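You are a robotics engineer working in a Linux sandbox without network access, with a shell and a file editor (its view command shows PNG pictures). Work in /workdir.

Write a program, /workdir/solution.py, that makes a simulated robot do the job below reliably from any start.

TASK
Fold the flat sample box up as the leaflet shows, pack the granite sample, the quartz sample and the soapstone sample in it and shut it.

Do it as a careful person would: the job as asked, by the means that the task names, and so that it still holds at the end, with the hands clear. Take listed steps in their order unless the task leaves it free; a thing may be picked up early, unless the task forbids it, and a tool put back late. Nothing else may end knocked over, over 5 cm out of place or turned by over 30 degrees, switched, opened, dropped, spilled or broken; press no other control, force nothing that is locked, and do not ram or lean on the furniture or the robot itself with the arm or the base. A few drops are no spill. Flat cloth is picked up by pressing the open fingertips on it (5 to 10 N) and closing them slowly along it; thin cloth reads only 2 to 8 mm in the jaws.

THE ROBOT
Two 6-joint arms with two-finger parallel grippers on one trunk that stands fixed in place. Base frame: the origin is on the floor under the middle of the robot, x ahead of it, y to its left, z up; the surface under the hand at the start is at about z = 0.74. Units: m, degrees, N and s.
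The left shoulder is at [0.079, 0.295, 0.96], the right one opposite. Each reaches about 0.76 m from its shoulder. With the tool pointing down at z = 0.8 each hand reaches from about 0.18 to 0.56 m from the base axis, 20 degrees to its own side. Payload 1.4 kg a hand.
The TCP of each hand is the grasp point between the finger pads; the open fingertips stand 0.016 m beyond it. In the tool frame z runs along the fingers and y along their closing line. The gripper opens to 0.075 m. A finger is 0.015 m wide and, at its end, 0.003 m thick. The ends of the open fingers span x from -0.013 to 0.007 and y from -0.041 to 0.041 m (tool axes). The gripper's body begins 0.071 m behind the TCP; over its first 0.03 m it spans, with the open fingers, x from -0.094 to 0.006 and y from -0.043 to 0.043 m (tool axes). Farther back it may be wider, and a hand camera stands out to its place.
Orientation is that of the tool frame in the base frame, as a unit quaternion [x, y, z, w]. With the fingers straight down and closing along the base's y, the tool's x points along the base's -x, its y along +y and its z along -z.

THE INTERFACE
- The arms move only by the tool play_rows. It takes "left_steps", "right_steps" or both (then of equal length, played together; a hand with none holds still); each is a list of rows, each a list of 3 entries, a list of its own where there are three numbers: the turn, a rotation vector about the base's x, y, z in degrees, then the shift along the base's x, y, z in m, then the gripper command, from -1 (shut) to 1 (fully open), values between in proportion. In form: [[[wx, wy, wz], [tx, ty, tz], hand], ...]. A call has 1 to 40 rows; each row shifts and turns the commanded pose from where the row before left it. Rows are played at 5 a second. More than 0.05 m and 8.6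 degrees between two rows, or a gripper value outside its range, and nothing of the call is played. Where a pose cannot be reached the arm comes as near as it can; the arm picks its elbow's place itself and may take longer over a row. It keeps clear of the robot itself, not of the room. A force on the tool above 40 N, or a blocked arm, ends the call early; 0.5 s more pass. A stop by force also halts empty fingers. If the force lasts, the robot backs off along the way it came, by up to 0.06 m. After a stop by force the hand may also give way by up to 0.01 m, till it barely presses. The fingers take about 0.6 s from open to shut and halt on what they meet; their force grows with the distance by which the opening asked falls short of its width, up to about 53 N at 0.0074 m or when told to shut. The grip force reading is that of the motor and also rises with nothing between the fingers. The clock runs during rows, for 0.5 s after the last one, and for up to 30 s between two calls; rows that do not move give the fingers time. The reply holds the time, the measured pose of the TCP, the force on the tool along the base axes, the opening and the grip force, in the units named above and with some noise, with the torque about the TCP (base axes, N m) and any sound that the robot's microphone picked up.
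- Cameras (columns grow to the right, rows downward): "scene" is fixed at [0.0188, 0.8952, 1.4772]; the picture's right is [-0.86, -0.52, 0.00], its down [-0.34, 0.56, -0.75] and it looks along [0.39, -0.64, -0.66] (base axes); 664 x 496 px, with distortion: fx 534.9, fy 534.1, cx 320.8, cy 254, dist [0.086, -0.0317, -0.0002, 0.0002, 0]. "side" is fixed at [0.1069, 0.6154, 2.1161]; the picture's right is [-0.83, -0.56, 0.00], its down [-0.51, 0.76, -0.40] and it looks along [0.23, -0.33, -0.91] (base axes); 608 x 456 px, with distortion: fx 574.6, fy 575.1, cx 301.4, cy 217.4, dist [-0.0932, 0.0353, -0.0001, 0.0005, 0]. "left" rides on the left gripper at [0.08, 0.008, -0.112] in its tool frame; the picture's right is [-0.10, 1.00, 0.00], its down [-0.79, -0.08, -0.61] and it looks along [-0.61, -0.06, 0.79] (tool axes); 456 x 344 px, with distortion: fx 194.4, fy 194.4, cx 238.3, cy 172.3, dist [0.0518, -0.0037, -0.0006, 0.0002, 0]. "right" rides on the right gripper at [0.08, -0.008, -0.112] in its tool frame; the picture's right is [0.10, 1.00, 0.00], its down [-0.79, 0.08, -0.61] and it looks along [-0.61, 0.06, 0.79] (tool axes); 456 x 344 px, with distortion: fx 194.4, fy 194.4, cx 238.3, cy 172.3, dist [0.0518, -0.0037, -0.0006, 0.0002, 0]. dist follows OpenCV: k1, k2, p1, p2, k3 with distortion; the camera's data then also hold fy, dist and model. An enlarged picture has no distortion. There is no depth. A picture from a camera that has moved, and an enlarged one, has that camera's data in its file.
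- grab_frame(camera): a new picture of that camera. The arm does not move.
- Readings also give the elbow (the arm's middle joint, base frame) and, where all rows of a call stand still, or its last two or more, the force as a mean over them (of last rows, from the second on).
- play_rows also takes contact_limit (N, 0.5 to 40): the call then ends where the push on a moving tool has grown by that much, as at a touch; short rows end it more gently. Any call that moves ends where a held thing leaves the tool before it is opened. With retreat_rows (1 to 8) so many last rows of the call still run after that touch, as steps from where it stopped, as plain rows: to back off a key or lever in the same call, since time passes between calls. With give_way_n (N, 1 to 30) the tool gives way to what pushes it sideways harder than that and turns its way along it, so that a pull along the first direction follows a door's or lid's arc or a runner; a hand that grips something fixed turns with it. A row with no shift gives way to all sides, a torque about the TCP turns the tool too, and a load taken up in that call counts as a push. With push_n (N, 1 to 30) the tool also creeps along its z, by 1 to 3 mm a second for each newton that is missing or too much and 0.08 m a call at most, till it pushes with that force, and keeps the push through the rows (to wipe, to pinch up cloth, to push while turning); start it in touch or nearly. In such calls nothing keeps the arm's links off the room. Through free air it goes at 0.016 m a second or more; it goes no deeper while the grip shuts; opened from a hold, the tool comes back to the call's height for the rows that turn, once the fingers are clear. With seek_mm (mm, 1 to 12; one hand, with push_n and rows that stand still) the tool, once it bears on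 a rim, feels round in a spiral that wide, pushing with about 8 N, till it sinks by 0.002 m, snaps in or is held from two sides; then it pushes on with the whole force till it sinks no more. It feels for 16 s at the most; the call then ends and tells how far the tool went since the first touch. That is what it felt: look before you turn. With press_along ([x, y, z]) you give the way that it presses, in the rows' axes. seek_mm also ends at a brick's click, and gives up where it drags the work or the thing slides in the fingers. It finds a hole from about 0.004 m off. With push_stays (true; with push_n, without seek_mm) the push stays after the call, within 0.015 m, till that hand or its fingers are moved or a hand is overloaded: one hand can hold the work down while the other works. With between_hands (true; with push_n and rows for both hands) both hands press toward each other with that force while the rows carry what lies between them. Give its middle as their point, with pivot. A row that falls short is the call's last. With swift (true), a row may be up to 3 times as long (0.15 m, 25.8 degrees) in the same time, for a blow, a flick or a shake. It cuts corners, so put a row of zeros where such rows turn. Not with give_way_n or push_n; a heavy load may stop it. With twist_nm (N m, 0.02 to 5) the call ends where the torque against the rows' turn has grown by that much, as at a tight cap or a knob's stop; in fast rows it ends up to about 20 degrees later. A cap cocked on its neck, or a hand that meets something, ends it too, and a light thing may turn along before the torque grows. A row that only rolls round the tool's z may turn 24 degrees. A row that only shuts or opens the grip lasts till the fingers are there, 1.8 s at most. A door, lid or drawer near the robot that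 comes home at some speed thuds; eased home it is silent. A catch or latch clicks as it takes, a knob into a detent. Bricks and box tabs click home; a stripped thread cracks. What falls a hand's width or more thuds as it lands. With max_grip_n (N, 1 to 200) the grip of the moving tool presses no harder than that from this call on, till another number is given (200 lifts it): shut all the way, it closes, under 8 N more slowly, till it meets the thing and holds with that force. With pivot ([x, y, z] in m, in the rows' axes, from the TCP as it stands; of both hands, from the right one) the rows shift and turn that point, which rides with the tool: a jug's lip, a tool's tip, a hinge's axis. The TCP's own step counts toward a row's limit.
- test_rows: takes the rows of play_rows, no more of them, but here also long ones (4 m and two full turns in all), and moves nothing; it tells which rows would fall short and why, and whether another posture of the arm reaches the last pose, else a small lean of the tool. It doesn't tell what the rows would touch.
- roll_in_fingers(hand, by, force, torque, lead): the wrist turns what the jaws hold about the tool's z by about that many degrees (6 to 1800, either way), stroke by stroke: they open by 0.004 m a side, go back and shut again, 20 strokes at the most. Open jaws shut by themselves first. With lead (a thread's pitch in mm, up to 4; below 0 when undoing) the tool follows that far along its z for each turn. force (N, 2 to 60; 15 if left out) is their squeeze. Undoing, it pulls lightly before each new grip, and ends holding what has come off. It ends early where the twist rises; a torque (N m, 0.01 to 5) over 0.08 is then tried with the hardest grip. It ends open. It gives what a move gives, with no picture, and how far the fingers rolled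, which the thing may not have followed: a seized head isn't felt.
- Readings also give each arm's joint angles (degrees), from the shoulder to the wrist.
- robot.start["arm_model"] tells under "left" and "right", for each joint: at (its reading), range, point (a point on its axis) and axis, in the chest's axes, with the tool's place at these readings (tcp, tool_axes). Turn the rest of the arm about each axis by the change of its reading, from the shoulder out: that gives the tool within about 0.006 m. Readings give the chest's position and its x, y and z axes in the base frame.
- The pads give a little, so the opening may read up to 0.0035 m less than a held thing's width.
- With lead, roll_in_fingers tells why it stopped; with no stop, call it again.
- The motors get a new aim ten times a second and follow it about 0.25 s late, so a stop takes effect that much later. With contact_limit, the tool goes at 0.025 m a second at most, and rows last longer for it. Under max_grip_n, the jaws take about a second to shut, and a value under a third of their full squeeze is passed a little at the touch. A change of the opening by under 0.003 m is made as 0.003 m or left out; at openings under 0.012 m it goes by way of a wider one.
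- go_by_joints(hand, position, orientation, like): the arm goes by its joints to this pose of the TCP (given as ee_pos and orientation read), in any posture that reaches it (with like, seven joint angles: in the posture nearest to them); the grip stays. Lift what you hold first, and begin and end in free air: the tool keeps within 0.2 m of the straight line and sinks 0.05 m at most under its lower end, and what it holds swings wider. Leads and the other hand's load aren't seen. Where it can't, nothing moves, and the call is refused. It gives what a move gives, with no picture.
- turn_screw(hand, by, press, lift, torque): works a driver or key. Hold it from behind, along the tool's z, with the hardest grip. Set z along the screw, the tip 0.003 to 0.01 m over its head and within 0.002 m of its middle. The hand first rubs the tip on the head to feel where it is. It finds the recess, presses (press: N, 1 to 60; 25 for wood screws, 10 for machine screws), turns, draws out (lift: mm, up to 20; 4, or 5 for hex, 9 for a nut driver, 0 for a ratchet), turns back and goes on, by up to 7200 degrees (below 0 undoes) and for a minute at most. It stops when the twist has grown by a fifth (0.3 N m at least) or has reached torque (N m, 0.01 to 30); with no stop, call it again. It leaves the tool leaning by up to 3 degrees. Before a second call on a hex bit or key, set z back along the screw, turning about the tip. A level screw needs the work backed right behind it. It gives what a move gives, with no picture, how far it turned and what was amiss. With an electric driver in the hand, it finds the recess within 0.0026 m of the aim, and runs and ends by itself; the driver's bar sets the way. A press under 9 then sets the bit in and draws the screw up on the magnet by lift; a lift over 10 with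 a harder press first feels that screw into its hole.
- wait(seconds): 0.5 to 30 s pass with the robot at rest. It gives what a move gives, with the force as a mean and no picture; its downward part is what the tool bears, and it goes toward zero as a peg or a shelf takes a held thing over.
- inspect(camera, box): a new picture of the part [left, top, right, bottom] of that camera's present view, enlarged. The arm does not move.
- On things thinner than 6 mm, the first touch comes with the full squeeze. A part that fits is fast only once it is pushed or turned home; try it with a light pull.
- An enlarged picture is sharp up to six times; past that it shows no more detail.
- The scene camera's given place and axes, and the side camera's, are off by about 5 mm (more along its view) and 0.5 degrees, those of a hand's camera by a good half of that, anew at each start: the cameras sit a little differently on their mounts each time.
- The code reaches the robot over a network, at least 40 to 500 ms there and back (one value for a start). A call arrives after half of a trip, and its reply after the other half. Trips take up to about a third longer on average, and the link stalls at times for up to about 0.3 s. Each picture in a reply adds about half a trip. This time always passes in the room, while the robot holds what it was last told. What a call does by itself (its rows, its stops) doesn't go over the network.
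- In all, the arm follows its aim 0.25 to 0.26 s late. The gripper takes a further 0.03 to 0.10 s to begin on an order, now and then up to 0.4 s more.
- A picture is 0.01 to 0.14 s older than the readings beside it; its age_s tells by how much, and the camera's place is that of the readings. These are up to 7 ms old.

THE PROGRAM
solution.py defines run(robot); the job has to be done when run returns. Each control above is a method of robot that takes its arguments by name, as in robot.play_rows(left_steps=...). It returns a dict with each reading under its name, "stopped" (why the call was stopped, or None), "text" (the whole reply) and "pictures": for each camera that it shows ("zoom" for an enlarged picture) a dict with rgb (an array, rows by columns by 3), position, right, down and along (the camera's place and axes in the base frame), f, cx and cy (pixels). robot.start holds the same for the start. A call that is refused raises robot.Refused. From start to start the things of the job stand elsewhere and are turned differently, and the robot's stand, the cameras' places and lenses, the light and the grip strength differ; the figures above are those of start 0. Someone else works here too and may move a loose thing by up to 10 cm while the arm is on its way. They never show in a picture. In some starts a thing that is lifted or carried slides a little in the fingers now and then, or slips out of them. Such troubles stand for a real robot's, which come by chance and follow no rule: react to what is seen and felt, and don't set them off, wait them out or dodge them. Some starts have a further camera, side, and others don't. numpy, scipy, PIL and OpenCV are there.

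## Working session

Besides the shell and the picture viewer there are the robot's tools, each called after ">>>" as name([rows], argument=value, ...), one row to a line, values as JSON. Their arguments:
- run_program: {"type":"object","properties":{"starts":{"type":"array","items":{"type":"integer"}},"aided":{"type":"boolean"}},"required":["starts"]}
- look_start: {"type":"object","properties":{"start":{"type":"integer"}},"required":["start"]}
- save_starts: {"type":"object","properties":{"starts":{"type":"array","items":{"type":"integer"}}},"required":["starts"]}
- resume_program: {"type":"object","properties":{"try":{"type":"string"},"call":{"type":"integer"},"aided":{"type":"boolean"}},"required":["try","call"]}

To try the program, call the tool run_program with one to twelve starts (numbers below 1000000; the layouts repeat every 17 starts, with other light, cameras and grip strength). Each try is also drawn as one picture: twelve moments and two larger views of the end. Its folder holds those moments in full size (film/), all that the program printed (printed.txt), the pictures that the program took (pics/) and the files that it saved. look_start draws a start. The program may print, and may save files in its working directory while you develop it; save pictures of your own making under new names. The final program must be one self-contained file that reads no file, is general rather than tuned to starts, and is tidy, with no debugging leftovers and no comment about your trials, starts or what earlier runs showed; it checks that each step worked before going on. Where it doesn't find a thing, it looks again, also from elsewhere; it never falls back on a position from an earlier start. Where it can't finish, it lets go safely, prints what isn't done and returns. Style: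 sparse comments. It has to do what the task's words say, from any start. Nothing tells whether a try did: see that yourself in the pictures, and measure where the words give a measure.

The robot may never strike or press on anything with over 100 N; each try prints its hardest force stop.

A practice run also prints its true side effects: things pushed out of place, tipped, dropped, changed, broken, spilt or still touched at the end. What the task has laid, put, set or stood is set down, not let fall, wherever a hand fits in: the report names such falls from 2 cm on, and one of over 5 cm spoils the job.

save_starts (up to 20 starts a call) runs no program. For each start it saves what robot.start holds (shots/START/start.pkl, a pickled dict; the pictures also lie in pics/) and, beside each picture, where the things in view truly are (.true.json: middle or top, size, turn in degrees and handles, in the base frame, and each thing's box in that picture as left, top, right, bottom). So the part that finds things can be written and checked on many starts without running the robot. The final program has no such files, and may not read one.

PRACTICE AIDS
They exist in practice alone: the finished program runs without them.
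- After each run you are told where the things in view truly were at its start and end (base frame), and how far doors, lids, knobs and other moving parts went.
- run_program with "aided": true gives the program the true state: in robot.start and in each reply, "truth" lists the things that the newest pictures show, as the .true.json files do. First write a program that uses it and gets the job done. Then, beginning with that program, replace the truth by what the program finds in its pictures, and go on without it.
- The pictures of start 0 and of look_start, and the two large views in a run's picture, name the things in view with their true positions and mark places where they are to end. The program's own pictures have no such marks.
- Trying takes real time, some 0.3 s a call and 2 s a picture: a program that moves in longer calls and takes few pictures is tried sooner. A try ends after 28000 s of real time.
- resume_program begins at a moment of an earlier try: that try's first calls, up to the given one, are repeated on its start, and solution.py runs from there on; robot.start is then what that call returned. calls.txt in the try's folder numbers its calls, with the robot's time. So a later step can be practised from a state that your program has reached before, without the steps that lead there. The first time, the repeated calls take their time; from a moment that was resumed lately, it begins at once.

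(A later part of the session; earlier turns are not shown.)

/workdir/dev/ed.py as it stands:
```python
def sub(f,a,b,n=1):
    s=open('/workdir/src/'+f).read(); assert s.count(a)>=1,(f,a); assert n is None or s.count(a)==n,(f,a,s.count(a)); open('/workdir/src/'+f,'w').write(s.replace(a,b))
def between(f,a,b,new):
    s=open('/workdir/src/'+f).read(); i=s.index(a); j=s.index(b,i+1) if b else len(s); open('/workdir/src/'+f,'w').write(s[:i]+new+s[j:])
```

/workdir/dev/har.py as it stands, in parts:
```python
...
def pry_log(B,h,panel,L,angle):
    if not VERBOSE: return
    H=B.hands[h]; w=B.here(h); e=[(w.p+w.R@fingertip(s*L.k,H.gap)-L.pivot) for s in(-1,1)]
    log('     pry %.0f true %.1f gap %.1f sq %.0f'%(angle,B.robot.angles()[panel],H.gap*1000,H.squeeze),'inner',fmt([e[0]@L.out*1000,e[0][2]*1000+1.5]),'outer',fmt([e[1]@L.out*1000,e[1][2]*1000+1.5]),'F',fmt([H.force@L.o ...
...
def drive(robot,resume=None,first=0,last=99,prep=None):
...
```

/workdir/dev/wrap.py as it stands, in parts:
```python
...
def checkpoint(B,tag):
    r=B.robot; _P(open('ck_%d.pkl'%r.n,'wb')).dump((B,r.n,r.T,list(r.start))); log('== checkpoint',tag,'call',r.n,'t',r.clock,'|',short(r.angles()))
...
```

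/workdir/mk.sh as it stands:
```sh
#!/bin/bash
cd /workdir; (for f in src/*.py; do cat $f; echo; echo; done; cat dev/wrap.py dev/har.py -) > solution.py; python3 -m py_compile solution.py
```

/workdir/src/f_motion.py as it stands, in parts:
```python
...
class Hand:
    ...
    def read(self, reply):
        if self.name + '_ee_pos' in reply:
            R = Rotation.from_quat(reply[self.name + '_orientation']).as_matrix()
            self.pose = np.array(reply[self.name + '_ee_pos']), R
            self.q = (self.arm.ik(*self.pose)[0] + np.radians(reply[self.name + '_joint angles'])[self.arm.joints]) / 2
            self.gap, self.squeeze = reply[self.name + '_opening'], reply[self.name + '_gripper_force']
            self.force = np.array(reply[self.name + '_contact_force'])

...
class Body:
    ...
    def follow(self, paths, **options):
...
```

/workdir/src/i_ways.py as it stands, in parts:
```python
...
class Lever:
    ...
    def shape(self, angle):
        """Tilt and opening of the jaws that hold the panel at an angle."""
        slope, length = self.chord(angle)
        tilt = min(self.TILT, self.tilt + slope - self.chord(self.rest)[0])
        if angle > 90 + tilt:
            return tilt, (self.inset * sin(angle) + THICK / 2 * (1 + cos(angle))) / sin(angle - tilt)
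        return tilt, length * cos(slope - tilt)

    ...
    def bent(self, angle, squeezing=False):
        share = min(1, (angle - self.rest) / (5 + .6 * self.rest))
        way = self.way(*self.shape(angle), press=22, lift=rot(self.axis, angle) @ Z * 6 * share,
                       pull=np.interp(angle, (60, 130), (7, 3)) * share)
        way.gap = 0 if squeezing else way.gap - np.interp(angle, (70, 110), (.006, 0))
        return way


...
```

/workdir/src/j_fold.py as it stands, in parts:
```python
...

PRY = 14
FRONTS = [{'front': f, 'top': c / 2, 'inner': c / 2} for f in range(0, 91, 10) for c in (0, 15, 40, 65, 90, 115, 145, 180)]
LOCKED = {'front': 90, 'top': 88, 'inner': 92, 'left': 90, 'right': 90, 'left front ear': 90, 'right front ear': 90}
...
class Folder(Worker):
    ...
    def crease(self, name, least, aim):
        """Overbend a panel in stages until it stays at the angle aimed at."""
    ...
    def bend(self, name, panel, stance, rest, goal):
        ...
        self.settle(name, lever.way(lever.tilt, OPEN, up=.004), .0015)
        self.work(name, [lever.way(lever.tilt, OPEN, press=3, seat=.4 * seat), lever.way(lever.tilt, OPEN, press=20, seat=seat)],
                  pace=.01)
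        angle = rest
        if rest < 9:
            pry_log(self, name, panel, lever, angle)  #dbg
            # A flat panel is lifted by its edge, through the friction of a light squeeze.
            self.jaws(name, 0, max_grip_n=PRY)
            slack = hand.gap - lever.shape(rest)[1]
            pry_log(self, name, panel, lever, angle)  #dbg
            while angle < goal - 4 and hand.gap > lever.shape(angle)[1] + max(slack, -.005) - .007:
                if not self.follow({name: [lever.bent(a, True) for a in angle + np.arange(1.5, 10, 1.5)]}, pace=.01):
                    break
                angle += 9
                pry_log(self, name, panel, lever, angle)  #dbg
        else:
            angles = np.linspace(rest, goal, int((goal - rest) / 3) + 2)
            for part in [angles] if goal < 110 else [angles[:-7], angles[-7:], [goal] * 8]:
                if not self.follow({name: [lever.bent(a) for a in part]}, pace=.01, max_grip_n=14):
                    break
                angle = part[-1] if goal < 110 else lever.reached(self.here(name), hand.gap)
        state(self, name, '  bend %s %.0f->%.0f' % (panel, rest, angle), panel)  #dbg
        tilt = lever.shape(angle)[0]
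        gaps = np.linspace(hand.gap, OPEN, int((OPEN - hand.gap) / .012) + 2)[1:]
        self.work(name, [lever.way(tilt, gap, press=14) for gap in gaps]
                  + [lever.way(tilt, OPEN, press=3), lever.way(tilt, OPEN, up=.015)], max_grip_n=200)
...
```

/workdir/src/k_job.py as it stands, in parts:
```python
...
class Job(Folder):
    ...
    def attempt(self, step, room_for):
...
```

>>> resume_program(try="079_start1", call=393, aided=true)

```text
start 1: the program ran to its end; ended at 1033 s after 96 calls; force stops 0; side effects: none; picture: runs/082_start1/film.png
truly, at the start (base frame, m): flat sample box middle [0.413, 0.115, 0.741], turned -102.0 degrees; granite sample middle [0.371, -0.132, 0.764], turned -4.0 degrees; flat sample box inside top [0.415, 0.114, 0.743], turned -102.0 degrees; quartz sample middle [0.449, -0.14, 0.764], turned -9.0 degrees; soapstone sample middle [0.527, -0.147, 0.764], turned -5.0 degrees; flat sample box right front ear middle [0.286, 0.021, 0.741], turned to -0.0 degrees (shut 90.0, open 0.0); flat sample box inner wall middle [0.264, 0.146, 0.741], turned to 0.0 degrees (shut 90.0, open 0.0); flat sample box wall top middle [0.288, 0.141, 0.741], turned to -0.0 degrees (shut 90.0, open 0.0); flat sample box front wall middle [0.312, 0.136, 0.741], turned to -0.0 degrees (shut 90.0, open 0.0); flat sample box right side middle [0.389, -0.001, 0.741], turned to 0.0 degrees (shut 90.0, open 0.0); flat sample box left front ear middle [0.335, 0.252, 0.741], turned to -0.0 degrees (shut 90.0, open 0.0); flat sample box left side middle [0.438, 0.23, 0.741], turned to 0.0 degrees (shut 90.0, open 0.0); flat sample box right back ear middle [0.489, -0.022, 0.741], turned to 0.0 degrees (shut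 90.0, open 0.0); flat sample box back wall middle [0.514, 0.093, 0.741], turned to -0.0 degrees (shut 90.0, open 0.0); stone sample board middle [0.449, -0.14, 0.747], turned -6.0 degrees; scrap tray middle [0.6, -0.345, 0.753], turned -90.0 degrees
truly, at the end (base frame, m): flat sample box middle [0.358, 0.32, 0.741], turned 178.0 degrees; granite sample middle [0.299, 0.318, 0.753], turned -3.0 degrees; flat sample box inside top [0.358, 0.318, 0.743], turned 178.0 degrees; quartz sample middle [0.41, 0.312, 0.753], turned -3.0 degrees; soapstone sample middle [0.355, 0.313, 0.753], turned -2.0 degrees; flat sample box left lid wing middle [0.457, 0.111, 0.745], turned to 11.2 degrees (shut 90.0, open 0.0); flat sample box lid middle [0.349, 0.119, 0.741], turned to -0.0 degrees (shut 90.0, open 0.0); flat sample box left back ear middle [0.427, 0.238, 0.763], turned to 88.4 degrees (shut 90.0, open 0.0); flat sample box lid flap middle [0.345, 0.025, 0.742], turned to 0.1 degrees (shut 90.0, open 0.0); flat sample box back wall middle [0.353, 0.217, 0.741], turned to 0.0 degrees (shut 90.0, open 0.0); flat sample box left side middle [0.454, 0.316, 0.763], turned to 89.7 degrees (shut 90.0, open 0.0); flat sample box right lid wing middle [0.241, 0.121, 0.742], turned to 0.1 degrees (shut 90.0, open 0.0); flat sample box right back ear middle [0.282, 0.245, 0.763], turned to 89.4 degrees (shut 90.0, open 0.0); stone sample board middle [0.449, -0.14, 0.747], turned -6.0 degrees; flat sample box right side middle [0.261, 0.324, 0.763], turned to 89.7 degrees (shut 90.0, open 0.0); flat sample box inner wall middle [0.361, 0.394, 0.763], turned to 84.3 degrees (shut 90.0, open 0.0)
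truly, parts that move: flat sample box right front ear turns from 90 (shut) to 0 (open) degrees: -0 at the start, -0 to 89.5 on the way, 89.5 at the end; flat sample box inner wall turns from 90 (shut) to 0 (open) degrees: 0 at the start, 0 to 84.3 on the way, 84.3 at the end; flat sample box wall top turns from 90 (shut) to 0 (open) degrees: -0 at the start, -0 to 94.8 on the way, 94.8 at the end; flat sample box front wall turns from 90 (shut) to 0 (open) degrees: -0 at the start, -0 to 89.3 on the way, 89.3 at the end; flat sample box right side turns from 90 (shut) to 0 (open) degrees: 0 at the start, 0 to 89.7 on the way, 89.7 at the end; flat sample box left front ear turns from 90 (shut) to 0 (open) degrees: -0 at the start, -0 to -0 on the way, -0 at the end; flat sample box left side turns from 90 (shut) to 0 (open) degrees: 0 at the start, 0 to 89.7 on the way, 89.7 at the end; flat sample box right back ear turns from 90 (shut) to 0 (open) degrees: 0 at the start, 0 to 89.5 on the way, 89.4 at the end
CRASH
```

```bash
cd /workdir; ./lg | grep -v "bend left"
```

```text
#### 082_start1
PRY 14
     pry 0 true 0.1 gap 74.6 sq 0 inner [-32.9 9.9] outer [41.7 8.0] F [-2 30] box [1.3]
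     pry 0 true 0.0 gap 70.0 sq 10 inner [-32.4 9.3] outer [37.6 6.9] F [-5 31] box [1.3]
     pry 9 true 9.9 gap 69.3 sq 14 inner [-32.1 8.8] outer [37.1 12.7] F [10 24] box [1.3]
     pry 18 true 0.1 gap 36.0 sq 0 inner [-31.4 9.2] outer [4.4 12.3] F [2 24] box [1.3]
PRY 19
     pry 0 true 0.1 gap 74.9 sq 0 inner [-29.1 6.9] outer [45.8 5.5] F [-2 31] box [1.1]
     pry 0 true 0.1 gap 63.7 sq 16 inner [-28.2 6.8] outer [35.5 4.2] F [-2 31] box [2.1]
     pry 9 true 9.9 gap 63.4 sq 16 inner [-25.9 8.6] outer [37.3 12.6] F [7 22] box [2.1]
     pry 18 true 0.6 gap 42.6 sq 0 inner [-25.2 9.0] outer [17.2 14.0] F [3 23] box [2.1]
PRY 24
     pry 0 true 0.6 gap 74.6 sq 0 inner [-30.5 9.0] outer [44.1 7.6] F [-1 31] box [1.3]
     pry 0 true 0.6 gap 65.3 sq 21 inner [-30.4 9.0] outer [34.9 6.7] F [0 32] box [1.3]
     pry 9 true 10.4 gap 65.0 sq 22 inner [-28.9 9.1] outer [36.0 13.2] F [7 22] box [1.3]
     pry 18 true 2.9 gap 46.5 sq 0 inner [-26.2 9.6] outer [19.9 15.4] F [4 21] box [0.3]
PRY 14
     pry 0 true 2.9 gap 74.6 sq 1 inner [-30.1 9.4] outer [44.5 7.8] F [-2 31] box [1.2]
     pry 0 true 3.1 gap 67.0 sq 10 inner [-29.7 10.1] outer [37.3 7.8] F [-2 30] box [2.2]
     pry 9 true 12.1 gap 66.7 sq 15 inner [-28.4 9.0] outer [38.1 13.3] F [8 22] box [2.2]
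     pry 18 true 20.4 gap 65.7 sq 11 inner [-28.1 9.6] outer [36.9 18.6] F [7 21] box [2.2]
PRY 19
   settle #439 bend [5.0 -2.5 4.1]
     pry 0 true 4.4 gap 74.9 sq 1 inner [-30.9 8.6] outer [44.0 7.3] F [-0 31] box [1.4]
     pry 0 true 6.6 gap 66.3 sq 15 inner [-31.5 8.7] outer [34.8 6.4] F [0 31] box [1.4]
     pry 9 true 11.4 gap 66.0 sq 16 inner [-29.4 8.8] outer [36.5 12.6] F [5 22] box [1.4]
     pry 18 true 19.5 gap 65.3 sq 15 inner [-28.5 9.3] outer [36.2 17.9] F [7 23] box [1.4]
PRY 24
     pry 0 true 5.3 gap 74.9 sq 0 inner [-33.7 10.3] outer [41.2 8.2] F [-4 30] box [1.4]
     pry 0 true 9.6 gap 69.0 sq 20 inner [-31.2 10.3] outer [37.8 8.2] F [-1 30] box [1.4]
     pry 9 true 21.1 gap 58.7 sq 12 inner [-21.6 9.6] outer [36.9 14.3] F [8 22] box [1.4]
PRY 14
     pry 0 true 6.2 gap 74.9 sq 0 inner [-31.8 9.4] outer [43.0 7.3] F [-0 32] box [0.7]
     pry 0 true 6.3 gap 67.3 sq 9 inner [-30.1 9.1] outer [37.1 6.7] F [-2 31] box [1.7]
     pry 9 true 17.9 gap 66.3 sq 11 inner [-29.0 8.6] outer [37.2 12.4] F [7 22] box [1.7]
     pry 18 true 27.2 gap 65.0 sq 14 inner [-28.7 9.2] outer [35.7 18.2] F [8 23] box [1.7]
PRY 19
     pry 0 true 8.9 gap 74.9 sq 0 inner [-30.0 9.4] outer [44.9 8.2] F [-2 31] box [2.2]
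     pry 0 true 8.8 gap 67.3 sq 16 inner [-29.7 9.7] outer [37.5 7.6] F [-1 32] box [2.2]
     pry 9 true 19.3 gap 66.7 sq 16 inner [-29.0 9.0] outer [37.6 13.2] F [7 22] box [2.2]
     pry 18 true 28.1 gap 65.3 sq 16 inner [-29.3 9.2] outer [35.4 18.2] F [6 23] box [2.2]
PRY 24
   settle #482 bend [2.9 -1.8 5.2]
     pry 0 true 10.1 gap 74.9 sq 0 inner [-32.7 10.2] outer [42.2 8.3] F [2 31] box [1.6]
     pry 0 true 10.1 gap 67.3 sq 20 inner [-31.9 9.9] outer [35.4 7.6] F [1 31] box [1.6]
     pry 9 true 21.4 gap 52.5 sq 12 inner [-17.7 9.4] outer [34.6 13.9] F [4 21] box [1.6]
Traceback (most recent call last):
  File "solution.py", line 2283, in drive
    B.attempt(*step); checkpoint(B,'%d %s (%.0fs)'%(i,what,time.time()-t0))
                      ~~~~~~~~~~^^^^^^^^^^^^^^^^^^^^^^^^^^^^^^^^^^^^^^^^^^^
  File "solution.py", line 2225, in checkpoint
    r=B.robot; _P(open('ck_%d.pkl'%r.n,'wb')).dump((B,r.n,r.T,list(r.start))); log('== checkpoint',tag,'call',r.n,'t',r.clock,'|',short(r.angles()))
               ~~~~~~~~~~~~~~~~~~~~~~~~~~~~~~~~~~~^^^^^^^^^^^^^^^^^^^^^^^^^^^
AttributeError: Can't get local object 'run.<locals>.prep.<locals>.<lambda>'

end front=89 top=95 inner=84 left=90 lfe=90 lbe=88 lw=11 right=90 rfe=90 rbe=89
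```

```bash
cd /workdir; python3 - <<'E'
exec(open('/workdir/dev/ed.py').read())
between('j_fold.py',"            slack = hand.gap - lever","        else:\n            angles = np.linspace(rest, goal","""            slack = max(hand.gap - lever.shape(rest)[1], -.005)
            pry_log(self, name, panel, lever, angle)  #dbg
            self.follow({name: [lever.bent(a, True) for a in np.linspace(rest, goal, ROWS + 1)[1:]]}, pace=.03, turn=8)
            angle = goal if hand.gap > lever.shape(goal)[1] + slack - .01 else rest
            pry_log(self, name, panel, lever, angle)  #dbg
""")
sub('j_fold.py',"PRY = 14\n","PRY, ROWS = 16, 8\n")
s=open('dev/har.py').read()
s=s.replace("            B.attempt(*step); checkpoint(","            B.attempt(*step)\n            if 'steps' not in B.__dict__: checkpoint(")
open('dev/har.py','w').write(s)
E
./mk.sh <<'E'
VERBOSE=True
def test(B):
    for name in ('left wing','right wing','flap'): B.crease(name,8.5,95)
def run(robot):
    def prep(B): B.steps=lambda:[('w',lambda:test(B),None)]
    drive(robot,('079_start1',393),0,0,prep)
E
```

```text
(no output)
```

>>> resume_program(try="079_start1", call=393, aided=true)

```text
start 1: the program ran to its end; ended at 995 s after 90 calls; force stops 0; side effects: none; picture: runs/083_start1/film.png
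truly, at the start (base frame, m): flat sample box middle [0.413, 0.115, 0.741], turned -102.0 degrees; granite sample middle [0.371, -0.132, 0.764], turned -4.0 degrees; flat sample box inside top [0.415, 0.114, 0.743], turned -102.0 degrees; quartz sample middle [0.449, -0.14, 0.764], turned -9.0 degrees; soapstone sample middle [0.527, -0.147, 0.764], turned -5.0 degrees; flat sample box right front ear middle [0.286, 0.021, 0.741], turned to -0.0 degrees (shut 90.0, open 0.0); flat sample box inner wall middle [0.264, 0.146, 0.741], turned to 0.0 degrees (shut 90.0, open 0.0); flat sample box wall top middle [0.288, 0.141, 0.741], turned to -0.0 degrees (shut 90.0, open 0.0); flat sample box front wall middle [0.312, 0.136, 0.741], turned to -0.0 degrees (shut 90.0, open 0.0); flat sample box right side middle [0.389, -0.001, 0.741], turned to 0.0 degrees (shut 90.0, open 0.0); flat sample box left front ear middle [0.335, 0.252, 0.741], turned to -0.0 degrees (shut 90.0, open 0.0); flat sample box left side middle [0.438, 0.23, 0.741], turned to 0.0 degrees (shut 90.0, open 0.0); flat sample box right back ear middle [0.489, -0.022, 0.741], turned to 0.0 degrees (shut 90.0, open 0.0); flat sample box back wall middle [0.514, 0.093, 0.741], turned to -0.0 degrees (shut 90.0, open 0.0); stone sample board middle [0.449, -0.14, 0.747], turned -6.0 degrees; scrap tray middle [0.6, -0.345, 0.753], turned -90.0 degrees
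truly, at the end (base frame, m): flat sample box middle [0.358, 0.315, 0.741], turned 179.0 degrees; granite sample middle [0.299, 0.313, 0.753], turned -2.0 degrees; flat sample box inside top [0.358, 0.314, 0.743], turned 179.0 degrees; quartz sample middle [0.41, 0.31, 0.753], turned -1.0 degrees; soapstone sample middle [0.356, 0.309, 0.753], turned -1.0 degrees; flat sample box lid flap middle [0.353, 0.021, 0.746], turned to 14.7 degrees (shut 90.0, open 0.0); flat sample box lid middle [0.355, 0.114, 0.741], turned to -0.0 degrees (shut 90.0, open 0.0); flat sample box right lid wing middle [0.248, 0.113, 0.747], turned to 20.0 degrees (shut 90.0, open 0.0); flat sample box left lid wing middle [0.463, 0.11, 0.745], turned to 13.7 degrees (shut 90.0, open 0.0); flat sample box back wall middle [0.357, 0.212, 0.741], turned to 0.0 degrees (shut 90.0, open 0.0); flat sample box right back ear middle [0.285, 0.238, 0.763], turned to 89.5 degrees (shut 90.0, open 0.0); flat sample box left back ear middle [0.429, 0.235, 0.763], turned to 88.5 degrees (shut 90.0, open 0.0); stone sample board middle [0.449, -0.14, 0.747], turned -6.0 degrees; flat sample box right side middle [0.262, 0.317, 0.763], turned to 89.7 degrees (shut 90.0, open 0.0); flat sample box left side middle [0.455, 0.314, 0.763], turned to 89.7 degrees (shut 90.0, open 0.0); flat sample box wall top middle [0.36, 0.394, 0.784], turned to 94.8 degrees (shut 90.0, open 0.0)
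truly, parts that move: flat sample box right front ear turns from 90 (shut) to 0 (open) degrees: -0 at the start, -0 to 89.5 on the way, 89.5 at the end; flat sample box inner wall turns from 90 (shut) to 0 (open) degrees: 0 at the start, 0 to 84.3 on the way, 84.3 at the end; flat sample box wall top turns from 90 (shut) to 0 (open) degrees: -0 at the start, -0 to 94.8 on the way, 94.8 at the end; flat sample box front wall turns from 90 (shut) to 0 (open) degrees: -0 at the start, -0 to 89.3 on the way, 89.3 at the end; flat sample box right side turns from 90 (shut) to 0 (open) degrees: 0 at the start, 0 to 89.7 on the way, 89.7 at the end; flat sample box left front ear turns from 90 (shut) to 0 (open) degrees: -0 at the start, -0 to -0 on the way, -0 at the end; flat sample box left side turns from 90 (shut) to 0 (open) degrees: 0 at the start, 0 to 89.7 on the way, 89.7 at the end; flat sample box right back ear turns from 90 (shut) to 0 (open) degrees: 0 at the start, 0 to 89.5 on the way, 89.5 at the end
DONE
```

```bash
cd /workdir; ./lg | grep -v "bend left"
```

```text
#### 083_start1
crease left wing left (0, 0, 1) 1.00
     pry 0 true 0.0 gap 74.2 sq 0 inner [-35.4 9.5] outer [38.8 7.2] F [-2 31] box [0.8]
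     pry 0 true 0.0 gap 70.9 sq 15 inner [-34.7 8.6] outer [36.2 6.1] F [-2 32] box [1.8]
     pry 0 true 0.1 gap 38.6 sq 0 inner [-32.2 9.7] outer [5.3 19.2] F [6 23] box [1.8]
  look #404 lesc 0.58 [-2 -2 -0] 1/-0 sc 36 36 [0] 
     pry 1 true 0.1 gap 74.9 sq 0 inner [-32.7 10.2] outer [42.2 8.2] F [-0 30] box [1.8]
     pry 1 true 0.0 gap 69.0 sq 15 inner [-30.7 10.1] outer [38.3 7.8] F [-1 30] box [1.8]
     pry 1 true 0.1 gap 46.9 sq 0 inner [-30.1 10.1] outer [15.1 22.8] F [3 22] box [1.8]
  look #416 lesc 0.60 [-2 -2 0] 1/0 sc 43 42 [4] 
     pry 1 true 0.1 gap 74.9 sq 0 inner [-28.8 10.8] outer [46.1 9.5] F [-2 30] box [1.7]
     pry 1 true 0.0 gap 66.3 sq 13 inner [-28.6 10.6] outer [37.6 8.5] F [-1 30] box [2.7]
     pry 1 true 0.5 gap 42.9 sq 0 inner [-27.1 10.2] outer [14.4 21.3] F [3 23] box [2.7]
  look #428 lesc 0.58 [-2 -2 0] 2/0 sc 44 44 [4] 
     pry 2 true 0.5 gap 74.9 sq 0 inner [-33.0 7.6] outer [41.9 5.8] F [-2 31] box [1.5]
     pry 2 true 0.5 gap 67.0 sq 13 inner [-31.7 8.4] outer [35.2 6.0] F [-2 32] box [1.5]
     pry 36 true 34.9 gap 58.4 sq 8 inner [-24.8 10.9] outer [30.9 28.5] F [6 21] box [1.5]
  look #440 lesc 0.59 [-2 -2 0] 15/14 sc 36 36 [8] 
crease right wing left (0, 0, -1) 0.76
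     pry 0 true 0.1 gap 74.6 sq 0 inner [-36.1 5.0] outer [38.4 2.1] F [-1 32] box [-1.4]
     pry 0 true 0.0 gap 69.0 sq 10 inner [-33.0 4.1] outer [35.9 1.3] F [-1 31] box [-0.4]
     pry 0 true 7.6 gap 50.8 sq 0 inner [-32.1 6.5] outer [16.9 19.8] F [9 24] box [-0.4]
  bend right wing 0->0 #452 tip [85 206 13] gap 50.8 sq 0 F [9 -2 24] 8
  look #455 lesc 0.59 [-2 -2 -0] 1/6 sc 37 37 [0] 
     pry 1 true 6.0 gap 74.9 sq 0 inner [-33.2 4.6] outer [41.6 1.6] F [-2 30] box [-2.1]
     pry 1 true 6.8 gap 64.4 sq 14 inner [-28.1 4.6] outer [36.2 1.7] F [-1 31] box [-0.1]
     pry 36 true 46.3 gap 56.4 sq 10 inner [-24.2 6.8] outer [29.9 22.9] F [8 23] box [-0.1]
  bend right wing 1->36 #464 tip [95 209 15] gap 56.4 sq 10 F [8 -1 23] 46
  look #467 lesc 0.57 [-2 -2 0] 15/20 sc 38 39 [8] 
crease flap left (0, 0, -1) 1.00
     pry 0 true 0.1 gap 74.9 sq 0 inner [-36.1 7.4] outer [38.8 5.2] F [-3 31] box [-2.5]
     pry 0 true 0.1 gap 70.3 sq 14 inner [-33.7 9.0] outer [36.6 6.9] F [1 33] box [-0.5]
     pry 36 true 37.4 gap 65.3 sq 9 inner [-31.7 8.4] outer [30.9 27.1] F [8 21] box [-0.5]
  bend flap 0->36 #479 tip [-2 277 18] gap 65.3 sq 9 F [-1 8 21] 37
  look #482 lesc 0.59 [-2 -2 0] 13/15 sc 36 36 [20] 
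end front=89 top=95 inner=84 flap=15 left=90 lfe=90 lbe=88 lw=14 right=90 rfe=90 rbe=90 rw=20
```

```bash
cd /workdir && wc -l src/*.py && cat src/j_fold.py
```

```text
    78 src/a_geom.py
   135 src/b_arm.py
   136 src/c_card.py
   108 src/d_vision.py
   236 src/e_world.py
   110 src/e_z_room.py
   199 src/f_motion.py
    77 src/g_plan.py
   190 src/h_work.py
   178 src/i_ways.py
   375 src/j_fold.py
   336 src/k_job.py
  2158 total
# ---------------------------------------------------------------- folding

def bends(name):
    return [{name: a} for a in range(-48 if name in EARS else 0, 113, 4)]


PRY, ROWS = 16, 8
FRONTS = [{'front': f, 'top': c / 2, 'inner': c / 2} for f in range(0, 91, 10) for c in (0, 15, 40, 65, 90, 115, 145, 180)]
LOCKED = {'front': 90, 'top': 88, 'inner': 92, 'left': 90, 'right': 90, 'left front ear': 90, 'right front ear': 90}
SHUT = {'back': 88, 'lid': 93, 'flap': 85, 'left wing': 90, 'right wing': 90}
AJAR = {'back': 53, 'lid': 48, 'flap': 52}
LIDS = [{'back': back, 'lid': lid} for back in range(48, 89, 10) for lid in range(3, 94, 10)]


def need(worth, what):
    if worth < -.3:
        raise Trouble('there is no room to ' + what)


class Folder(Worker):
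    """The single folds. The left hand folds; the right one pins the card and sweeps the lid over."""

    def plan_crease(self, box, name):
        options = []
        for hand, stance in itertools.product(SIDE, itertools.product((0, .025, -.025), (0, 8, -8, 16, -16), (1, -1))):
            ways = [Lever(box, name, stance, rest).bent(angle) for rest, angle in ((0, 0), (14, 72), (60, 160))]
            options.append((abs(stance[0]) * 3 + abs(stance[1]) / 50, hand, ways, stance))
        return self.choose(options, [box.folded({name: angle}) for angle in (0, 72, 150)])

    def crease(self, name, least, aim):
        """Overbend a panel in stages until it stays at the angle aimed at."""
        if self.box.angle[name] >= least:
            return
        worth, hand, stance, _ = self.plan_crease(self.box, name)
        log('crease', name, hand, stance, '%.2f' % worth)  #dbg
        need(worth, 'fold the ' + name)
        self.park(OTHER[hand])
        self.travel(hand, Lever(self.box, name, stance, 0).way(0, OPEN, up=.07))
        self.look(hand, loose=2)
        self.shapes = bends(name)
        full = np.interp(aim, *SPRING[::-1])
        for _ in range(9):
            rest = max(self.box.angle[name], 0)
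            if rest >= least:
                return self.withdraw(hand)
            goal = 36 if rest < 9 else min(full, Lever(self.box, name, stance, rest).reach())
            reached = self.bend(hand, name, stance, rest, goal)
            for ear in EARS:
                if ear.startswith(name) and reached > 135:
                    self.world.expect(ear, min(self.box.angle[ear], (138 - reached) * .9), 6)
            self.check((hand, 'scene'), {name: max(rest, np.interp(reached, *SPRING))}, 3 if reached > 110 else 5)
            lack = aim - self.box.angle[name]
            if goal >= full and reached > full - 10 and lack < 25:
                least -= 2 * (full >= 170 and rest > 75)
                full = min(full + lack, 170)
        raise Trouble('the %s does not stay folded' % name)

    def bend(self, name, panel, stance, rest, goal):
        hand, lever = self.hands[name], Lever(self.box, panel, stance, rest)
        self.glide(name, lever.way(lever.tilt, OPEN, up=.015))
        self.look(name)
        lever = Lever(self.box, panel, stance, rest)
        seat = 7 * (rest < 9)
        self.settle(name, lever.way(lever.tilt, OPEN, up=.004), .0015)
        self.work(name, [lever.way(lever.tilt, OPEN, press=3, seat=.4 * seat), lever.way(lever.tilt, OPEN, press=20, seat=seat)],
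                  pace=.01)
        angle = rest
        if rest < 9:
            pry_log(self, name, panel, lever, angle)  #dbg
            # A flat panel is lifted by its edge, through the friction of a light squeeze.
            self.jaws(name, 0, max_grip_n=PRY)
            slack = max(hand.gap - lever.shape(rest)[1], -.005)
            pry_log(self, name, panel, lever, angle)  #dbg
            self.follow({name: [lever.bent(a, True) for a in np.linspace(rest, goal, ROWS + 1)[1:]]}, pace=.03, turn=8)
            angle = goal if hand.gap > lever.shape(goal)[1] + slack - .01 else rest
            pry_log(self, name, panel, lever, angle)  #dbg
        else:
            angles = np.linspace(rest, goal, int((goal - rest) / 3) + 2)
            for part in [angles] if goal < 110 else [angles[:-7], angles[-7:], [goal] * 8]:
                if not self.follow({name: [lever.bent(a) for a in part]}, pace=.01, max_grip_n=14):
                    break
                angle = part[-1] if goal < 110 else lever.reached(self.here(name), hand.gap)
        state(self, name, '  bend %s %.0f->%.0f' % (panel, rest, angle), panel)  #dbg
        tilt = lever.shape(angle)[0]
        gaps = np.linspace(hand.gap, OPEN, int((OPEN - hand.gap) / .012) + 2)[1:]
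        self.work(name, [lever.way(tilt, gap, press=14) for gap in gaps]
                  + [lever.way(tilt, OPEN, press=3), lever.way(tilt, OPEN, up=.015)], max_grip_n=200)
        hand.trim *= 0
        return angle

    def plan_ears(self, box, names):
        """Worth, the lean for each ear, and the right hand's pose on the lid."""
        best = -9, None, None
        for away in (0, 12, 24):
            worth, leans, ways = 1 - away / 100, {}, []
            for name in names:
                angles = min(box.angle[name], 0) - 30, 50, 105, 155
                choices = (away,) if 'back' in name else (0, 12, -12, -24)
                options = [(abs(lean) / 150, 'left', ear_ways(box, name, lean, angles), lean) for lean in choices]
                value, _, leans[name], path = self.choose(options, [box.folded({name: a}) for a in angles])
                worth, ways = min(worth, value), ways + path
            if worth > best[0]:
                value, hold = self.plan_hold('right', box, grid((-.04, 0, .04), (.22, .245, .27)), (0, 12, 24, 36), .07, 20,
                                             self.swept('left', ways))
                best = max(best, (min(worth, value), leans, hold), key=lambda plan: plan[0])
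        return best

    def fold_ears(self):
        names = [name for name in EARS if self.box.angle[name] < 78]
        if names:
            worth, leans, hold = self.plan_ears(self.box, names)
            log('ears', leans, '%.2f' % worth)  #dbg
            need(worth, 'fold the ears')
            self.park('left')
            self.pin('right', hold)
            for name in names:
                self.fold_ear(name, leans[name])
            self.park('left')
            self.unpin()

    def fold_ear(self, name, lean):
        self.travel('left', ear_ways(self.box, name, lean, [self.box.angle[name] - 32])[0].moved(Z * .055))
        self.shapes = bends(name)
        self.look('left', shapes=self.shapes)
        for goal in (154, 162, 168, 168):
            box = self.box
            first = box.angle[name] - 32
            self.glide('left', ear_ways(box, name, lean, [first])[0].moved(Z * .055))
            self.settle('left', ear_ways(box, name, lean, [first])[0], .002)
            self.stroke('left', ear_ways(box, name, lean, np.linspace(first + 10, goal, 18)), every=6, most=6, gain=.6, pace=.012)
            state(self, 'left', '  ear %s' % goal, name, 'left', 'right')  #dbg
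            self.call('wait', seconds=2)
            self.work('left', ear_ways(box, name, lean, np.linspace(145, 60, 7)))
            state(self, 'left', '  released', name, 'left', 'right')  #dbg
            self.withdraw('left', Z * .055)
            self.check(('left', 'scene'), {name: 86})
            if self.box.angle[name] >= 78:
                return
        raise Trouble('the %s does not stay folded' % name)

    def plan_front(self, box):
        """Worth, the left hand's stance, and the right hand's pose on the floor."""
        keys, options = ROLL[[0, 4, 7, 11]], []
        boxes = [box.folded(dict(zip(('front', 'top', 'inner'), angles))) for angles in [(0, 0, 0), *keys[:, :3]]]
        for stance in itertools.product((0, 10, -10, 15), (1, -1)):
            ways = [front_way(box, stance, *LIFT[0])] + [roll_way(box, stance, *key) for key in keys]
            ways[1] = ways[1].moved(Z * .025 - box.v * .015)
            options.append((abs(stance[0]) / 100, 'left', ways, stance))
        worth, _, stance, ways = self.choose(options, boxes)
        options = [(abs(prop[2] - 35) / 100 + prop[1] - .04, 'right', [prop_way(box, prop)], prop)
                   for prop in itertools.product(SIDE, (.04, .052, .064, .074), (25, 32, 38, 43), (1, -1))]
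        value, _, prop, _ = self.choose(options, [box], self.swept('left', ways))
        return min(worth, value), stance, prop

    def front_shape(self):
        angle = self.box.angle
        return angle['front'], angle['top'] + angle['inner']

    def front_locked(self):
        front, curl = self.front_shape()
        return front > 83 and curl > 168

    def fold_front(self):
        """Raise the front wall, roll the inner wall over the ears and press its tabs into the slots."""
        if not self.front_locked():
            worth, stance, prop = self.plan_front(self.box)
            log('front', stance, prop, '%.2f' % worth)  #dbg
            need(worth, 'fold the front wall')
            self.park('left')
            self.prop_wall(prop)
            self.travel('left', front_way(self.box, stance, -190, 60, 12, 55))
            self.look('left')
            self.shapes = FRONTS
            for _ in range(3):
                if self.front_shape()[0] < 15:
                    self.lift_front(stance)
            if self.front_shape()[0] < 15:
                raise Trouble('the front wall does not come up')
            self.roll_front(stance)
            self.lock_front(stance)
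            self.hold = 'right', prop_way(self.box, prop, PROP + OPEN, 4)
            self.follow({'right': [prop_way(self.box, prop, PROPPED, 8), self.hold[1]]})
            self.unpin()
        self.seat_front()

    def prop_wall(self, stance):
        """Pin the floor and hold a side wall upright, as a stop for the front wall."""
        wide = PROP + OPEN
        self.travel('right', prop_way(self.box, stance, wide).moved(Z * .055))
        self.look('right')
        box = self.box
        way = prop_way(box, stance, wide)
        self.settle('right', way.moved(Z * .008), .0015)
        self.follow({'right': [way.moved(0 * Z), way, way]}, pace=.01)
        self.follow({'right': [prop_way(box, stance, u) for u in (.108, .102, .098, PROPPED, PROPPED)]}, pace=.01)
        self.hold = 'right', prop_way(box, stance)
        self.world.expect(stance[0], 91, 2)
        state(self, 'right', '  propped', 'left', 'right')  #dbg

    def lift_front(self, stance):
        box = self.box
        self.glide('left', front_way(box, stance, -186, 25, 12, 55))
        self.look('left')
        box = self.box
        self.settle('left', front_way(box, stance, -180, 4, 12, 55), .001)
        keys = [LIFT[0]] * 3 + keyed(LIFT, (3, 3, 2, 2, 2, 3, 3))
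        self.stroke('left', [front_way(box, stance, *key) for key in keys], every=3, gain=0, pace=.008)
        state(self, 'left', '  lifted', 'front', 'top', 'inner')  #dbg
        self.work('left', [front_way(box, stance, *key) for key in LEAVE])
        self.hands['left'].trim *= 0
        self.check(('left', 'scene'), {'front': 27, 'top': 1, 'inner': 1})

    def roll_front(self, stance):
        box, (front, curl) = self.box, self.front_shape()
        ways = [roll_way(box, stance, *key) for key in roll_keys(front, max(curl, 2))]
        toward = rot(-box.u, max(front + curl, 90)) @ Z
        self.glide('left', ways[0].moved(-toward * .018 + Z * .025))
        self.settle('left', ways[0].moved(-toward * .012), .001)
        self.settle('left', ways[0].moved(-toward * .003), .001)
        self.stroke('left', ways[1:], pace=.008)

    def lock_front(self, stance):
        """Squeeze the double wall shut by small strokes, then draw the inner wall down with the pads."""
        box, hand = self.box, self.hands['left']

        def way(tilt, z, gap, ask=0., press=0.):
            return front_way(box, stance, -83.5, z, tilt, gap * 1000, up=-press, ask=ask * 1000)

        self.jaws('left', 0)
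        for _ in range(6):
            state(self, 'left', '  squeezed', 'front', 'top', 'inner')  #dbg
            if not .0096 < hand.gap < .022:
                break
            self.work('left', [way(8, 15, hand.gap, press=4)] * 2)
            self.work('left', [way(5, 15, hand.gap + .003, hand.gap + .005)] * 2)
            self.settle('left', way(1, 8, hand.gap - .003, hand.asked), .001)
            self.work('left', [way(1, 8, .011)] * 2)
            self.jaws('left', 0, rows=5)
        if not .007 < hand.gap < .0105:
            raise Trouble('the inner wall does not come down')
        self.work('left', [way(0, 10, .009, press=8)] * 2)
        self.jaws('left', 0, rows=10, max_grip_n=13)
        self.work('left', [way(0, 8, .009, press=press) for press in (10, 14, 18, 22, 22)])
        state(self, 'left', '  drawn', 'front', 'top', 'inner')  #dbg
        self.work('left', [way(0, 8, .009)] * 2)
        self.jaws('left', .022, rows=4, max_grip_n=200)
        self.withdraw('left', Z * .075)
        self.check(('left', 'scene'), LOCKED, 3)

    def seat_front(self):
        self.travel('left', horn_way(self.box, -5, up=.03))
        self.look('left')
        if self.front_locked():
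            self.land('left', lambda box: horn_way(box, -5, 12))
            box = self.box
            self.follow({'left': [horn_way(box, -5, press) for press in (20, 27, 33, 33, 33, 33)]}, pace=.01)
            state(self, 'left', '  seated', 'front', 'top', 'inner')  #dbg
            self.follow({'left': [horn_way(box, -5, 10), horn_way(box, -5)]})
            self.withdraw('left')
            self.check(('left', 'scene'), LOCKED, 3)
        if not self.front_locked():
            raise Trouble('the front wall does not stay locked')

    def plan_swing(self, box):
        angles = 0, 50, 98
        options = [(abs(stance[0]) * 3 + abs(stance[1]) / 100, 'left', [swing_way(box, stance, a, .003) for a in angles], stance)
                   for stance in itertools.product((0, .03, -.03), (0, 15, -15, 30, -30), (1, -1))]
        return self.choose(options, [box.folded({'back': a}) for a in angles])

    def raise_lid(self):
        """Take the lid by its flap and bend the back wall up, so that the lid stays raised."""
        if self.box.angle['back'] > 35:
            return
        worth, _, stance, _ = self.plan_swing(self.box)
        log('swing', stance, '%.2f' % worth)  #dbg
        need(worth, 'raise the lid')
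        self.park('right')
        way = swing_way(self.box, stance, self.box.angle['back'], .035)
        self.travel('left', way.moved(-way.R[:, 2] * .045))
        self.look('left')
        box, first = self.box, max(self.box.angle['back'], 0)
        self.shapes = bends('back')
        self.settle('left', swing_way(box, stance, first, .035), .002)
        self.jaws('left', 0, max_grip_n=30)
        if self.hands['left'].gap < .001:
            raise Trouble('the flap is not in the fingers')
        self.stroke('left', [swing_way(box, stance, a, 0, 1) for a in np.linspace(first + 4, 100, 25)],
                    every=5, most=1.5, gain=.3, pace=.015)
        state(self, 'left', '  swung', 'back', 'lid', 'flap')  #dbg
        self.call('wait', seconds=2)
        self.work('left', [swing_way(box, stance, a, 0, .3) for a in np.linspace(95, 52, 10)])
        self.jaws('left', .04, max_grip_n=200)
        self.withdraw('left', -self.here('left').R[:, 2] * .045)
        self.world.expect('back', 48, 5)
        self.travel('left', horn_way(box, 42, up=.04))
        self.check(('left', 'scene', 'side'), {'back': 48, 'lid': 3, 'flap': box.angle['flap']})
        if self.box.angle['back'] <= 35:
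            raise Trouble('the lid does not stay raised')

    def plan_sweep(self, box):
        options = [(abs(stance[0] - .02) * 3 + abs(stance[1]) / 100, 'right', [sweep_way(box, stance, *key) for key in SWEEP[::3]], stance)
                   for stance in itertools.product((0, .02, .04), (0, -15, -25), (1, -1))]
        return self.choose(options, [box.folded({'back': back, 'lid': lid}) for back, lid in ((48, 0), (90, 0), (90, 70))])

    def shut_lid(self):
        """The right hand sweeps the lid over; the flap slides down the left hand's fingers into the box."""
        worth, _, stance, _ = self.plan_sweep(self.box)
        log('sweep', stance, '%.2f' % worth)  #dbg
        need(worth, 'shut the lid')
        self.travel('left', horn_way(self.box, 42, up=.025))
        self.look('left', loose=2)
        self.land('left', lambda box: horn_way(box, 42, 18))
        self.hold = 'left', horn_way(self.box, 42, 18)
        state(self, 'left', '  horn set')  #dbg
        first = sweep_way(self.box, stance, *SWEEP[0])
        self.travel('right', first.moved(self.box.v * .07))
        self.glide('right', first)
        self.look('right', loose=.3)
        self.shapes = LIDS
        self.stroke('right', [sweep_way(self.box, stance, *key) for key in keyed(SWEEP, [3])], gain=.4, pace=.012)
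        state(self, 'right', '  over', 'back', 'lid', 'flap', 'left wing', 'right wing')  #dbg
        self.hold = None
        self.expect(AJAR, 6)
        self.tuck(stance)
        self.park('right')
        self.withdraw('left')
        self.inspect_lid()

    def tuck(self, stance):
        box = self.box

        def both(lean, inward, z, press):
            self.follow({'left': [horn_way(box, lean, 24, inward)] * 2, 'right': [sweep_way(box, stance, -15, z, -2, -press)] * 2},
                        pace=.01, turn=4)
            state(self, 'left', '  horn %d' % lean, 'back', 'lid', 'flap')  #dbg
            state(self, 'right', '       ')  #dbg
            return self.here('right').tip[2] - TABLE

        def lid(z, press):
            self.follow({'right': [sweep_way(box, stance, -15, z, -2, -press, 58)] * 2}, pace=.01)

        for key in ((32, 2, 78, 3), (22, 3.5, 76, 4), (12, 4.5, 74, 5), (4, 4.5, 72, 6)):
            high = both(*key)
        for press in (8, 10, 12, 14, 16):
            if both(4, 4.5, 64, press) < high - .012:
                break
        for key in ((12, 3, 60, 11), (22, 2, 58, 11), (28, 1, 56, 5)):
            low = both(*key)
        if low > .066:
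            lid(75, 0)
            self.withdraw('right', Z * .05 + box.v * .1)
            raise Trouble('the flap does not go in')
        self.follow({'left': [horn_way(box, *key) for key in ((30, 12), (33, 5), (35, 0))]})
        self.withdraw('left', Z * .02 - box.v * .04)
        state(self, 'right', '  horn off', 'back', 'lid', 'flap')  #dbg
        for z, press in ((50, 6), (46.5, 10), (46.5, 15)):
            lid(z, press)
        self.call('wait', seconds=2)
        lid(46.5, 0)
        self.withdraw('right')

    def inspect_lid(self):
        """The lid is shut if card covers the whole top and lies level."""
        self.expect(SHUT, 3)
        self.shapes = ()
        self.travel('left', self.lookout('left', -8))
        views = self.look('left', 'scene', 'side', loose=2)
        P = np.array([self.box.at(u, v, .047) for u, v in grid(np.linspace(-.075, .075, 12), np.linspace(-.055, .06, 8))])
        covers = [(view.read(view.cardness(), P) > 0).sum() / view.sees(P).sum() for view in views if view.sees(P).mean() > .5]
        log('  covers', fmt(covers, 2), '%.0f %.0f' % (self.box.angle['back'], self.box.angle['lid']))  #dbg
        self.park('left')
        if max(covers, default=0) < .8 or self.box.angle['back'] + self.box.angle['lid'] < 174:
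            self.expect(AJAR, 6)
            self.shapes = LIDS
            raise Trouble('the lid does not stay shut')
```

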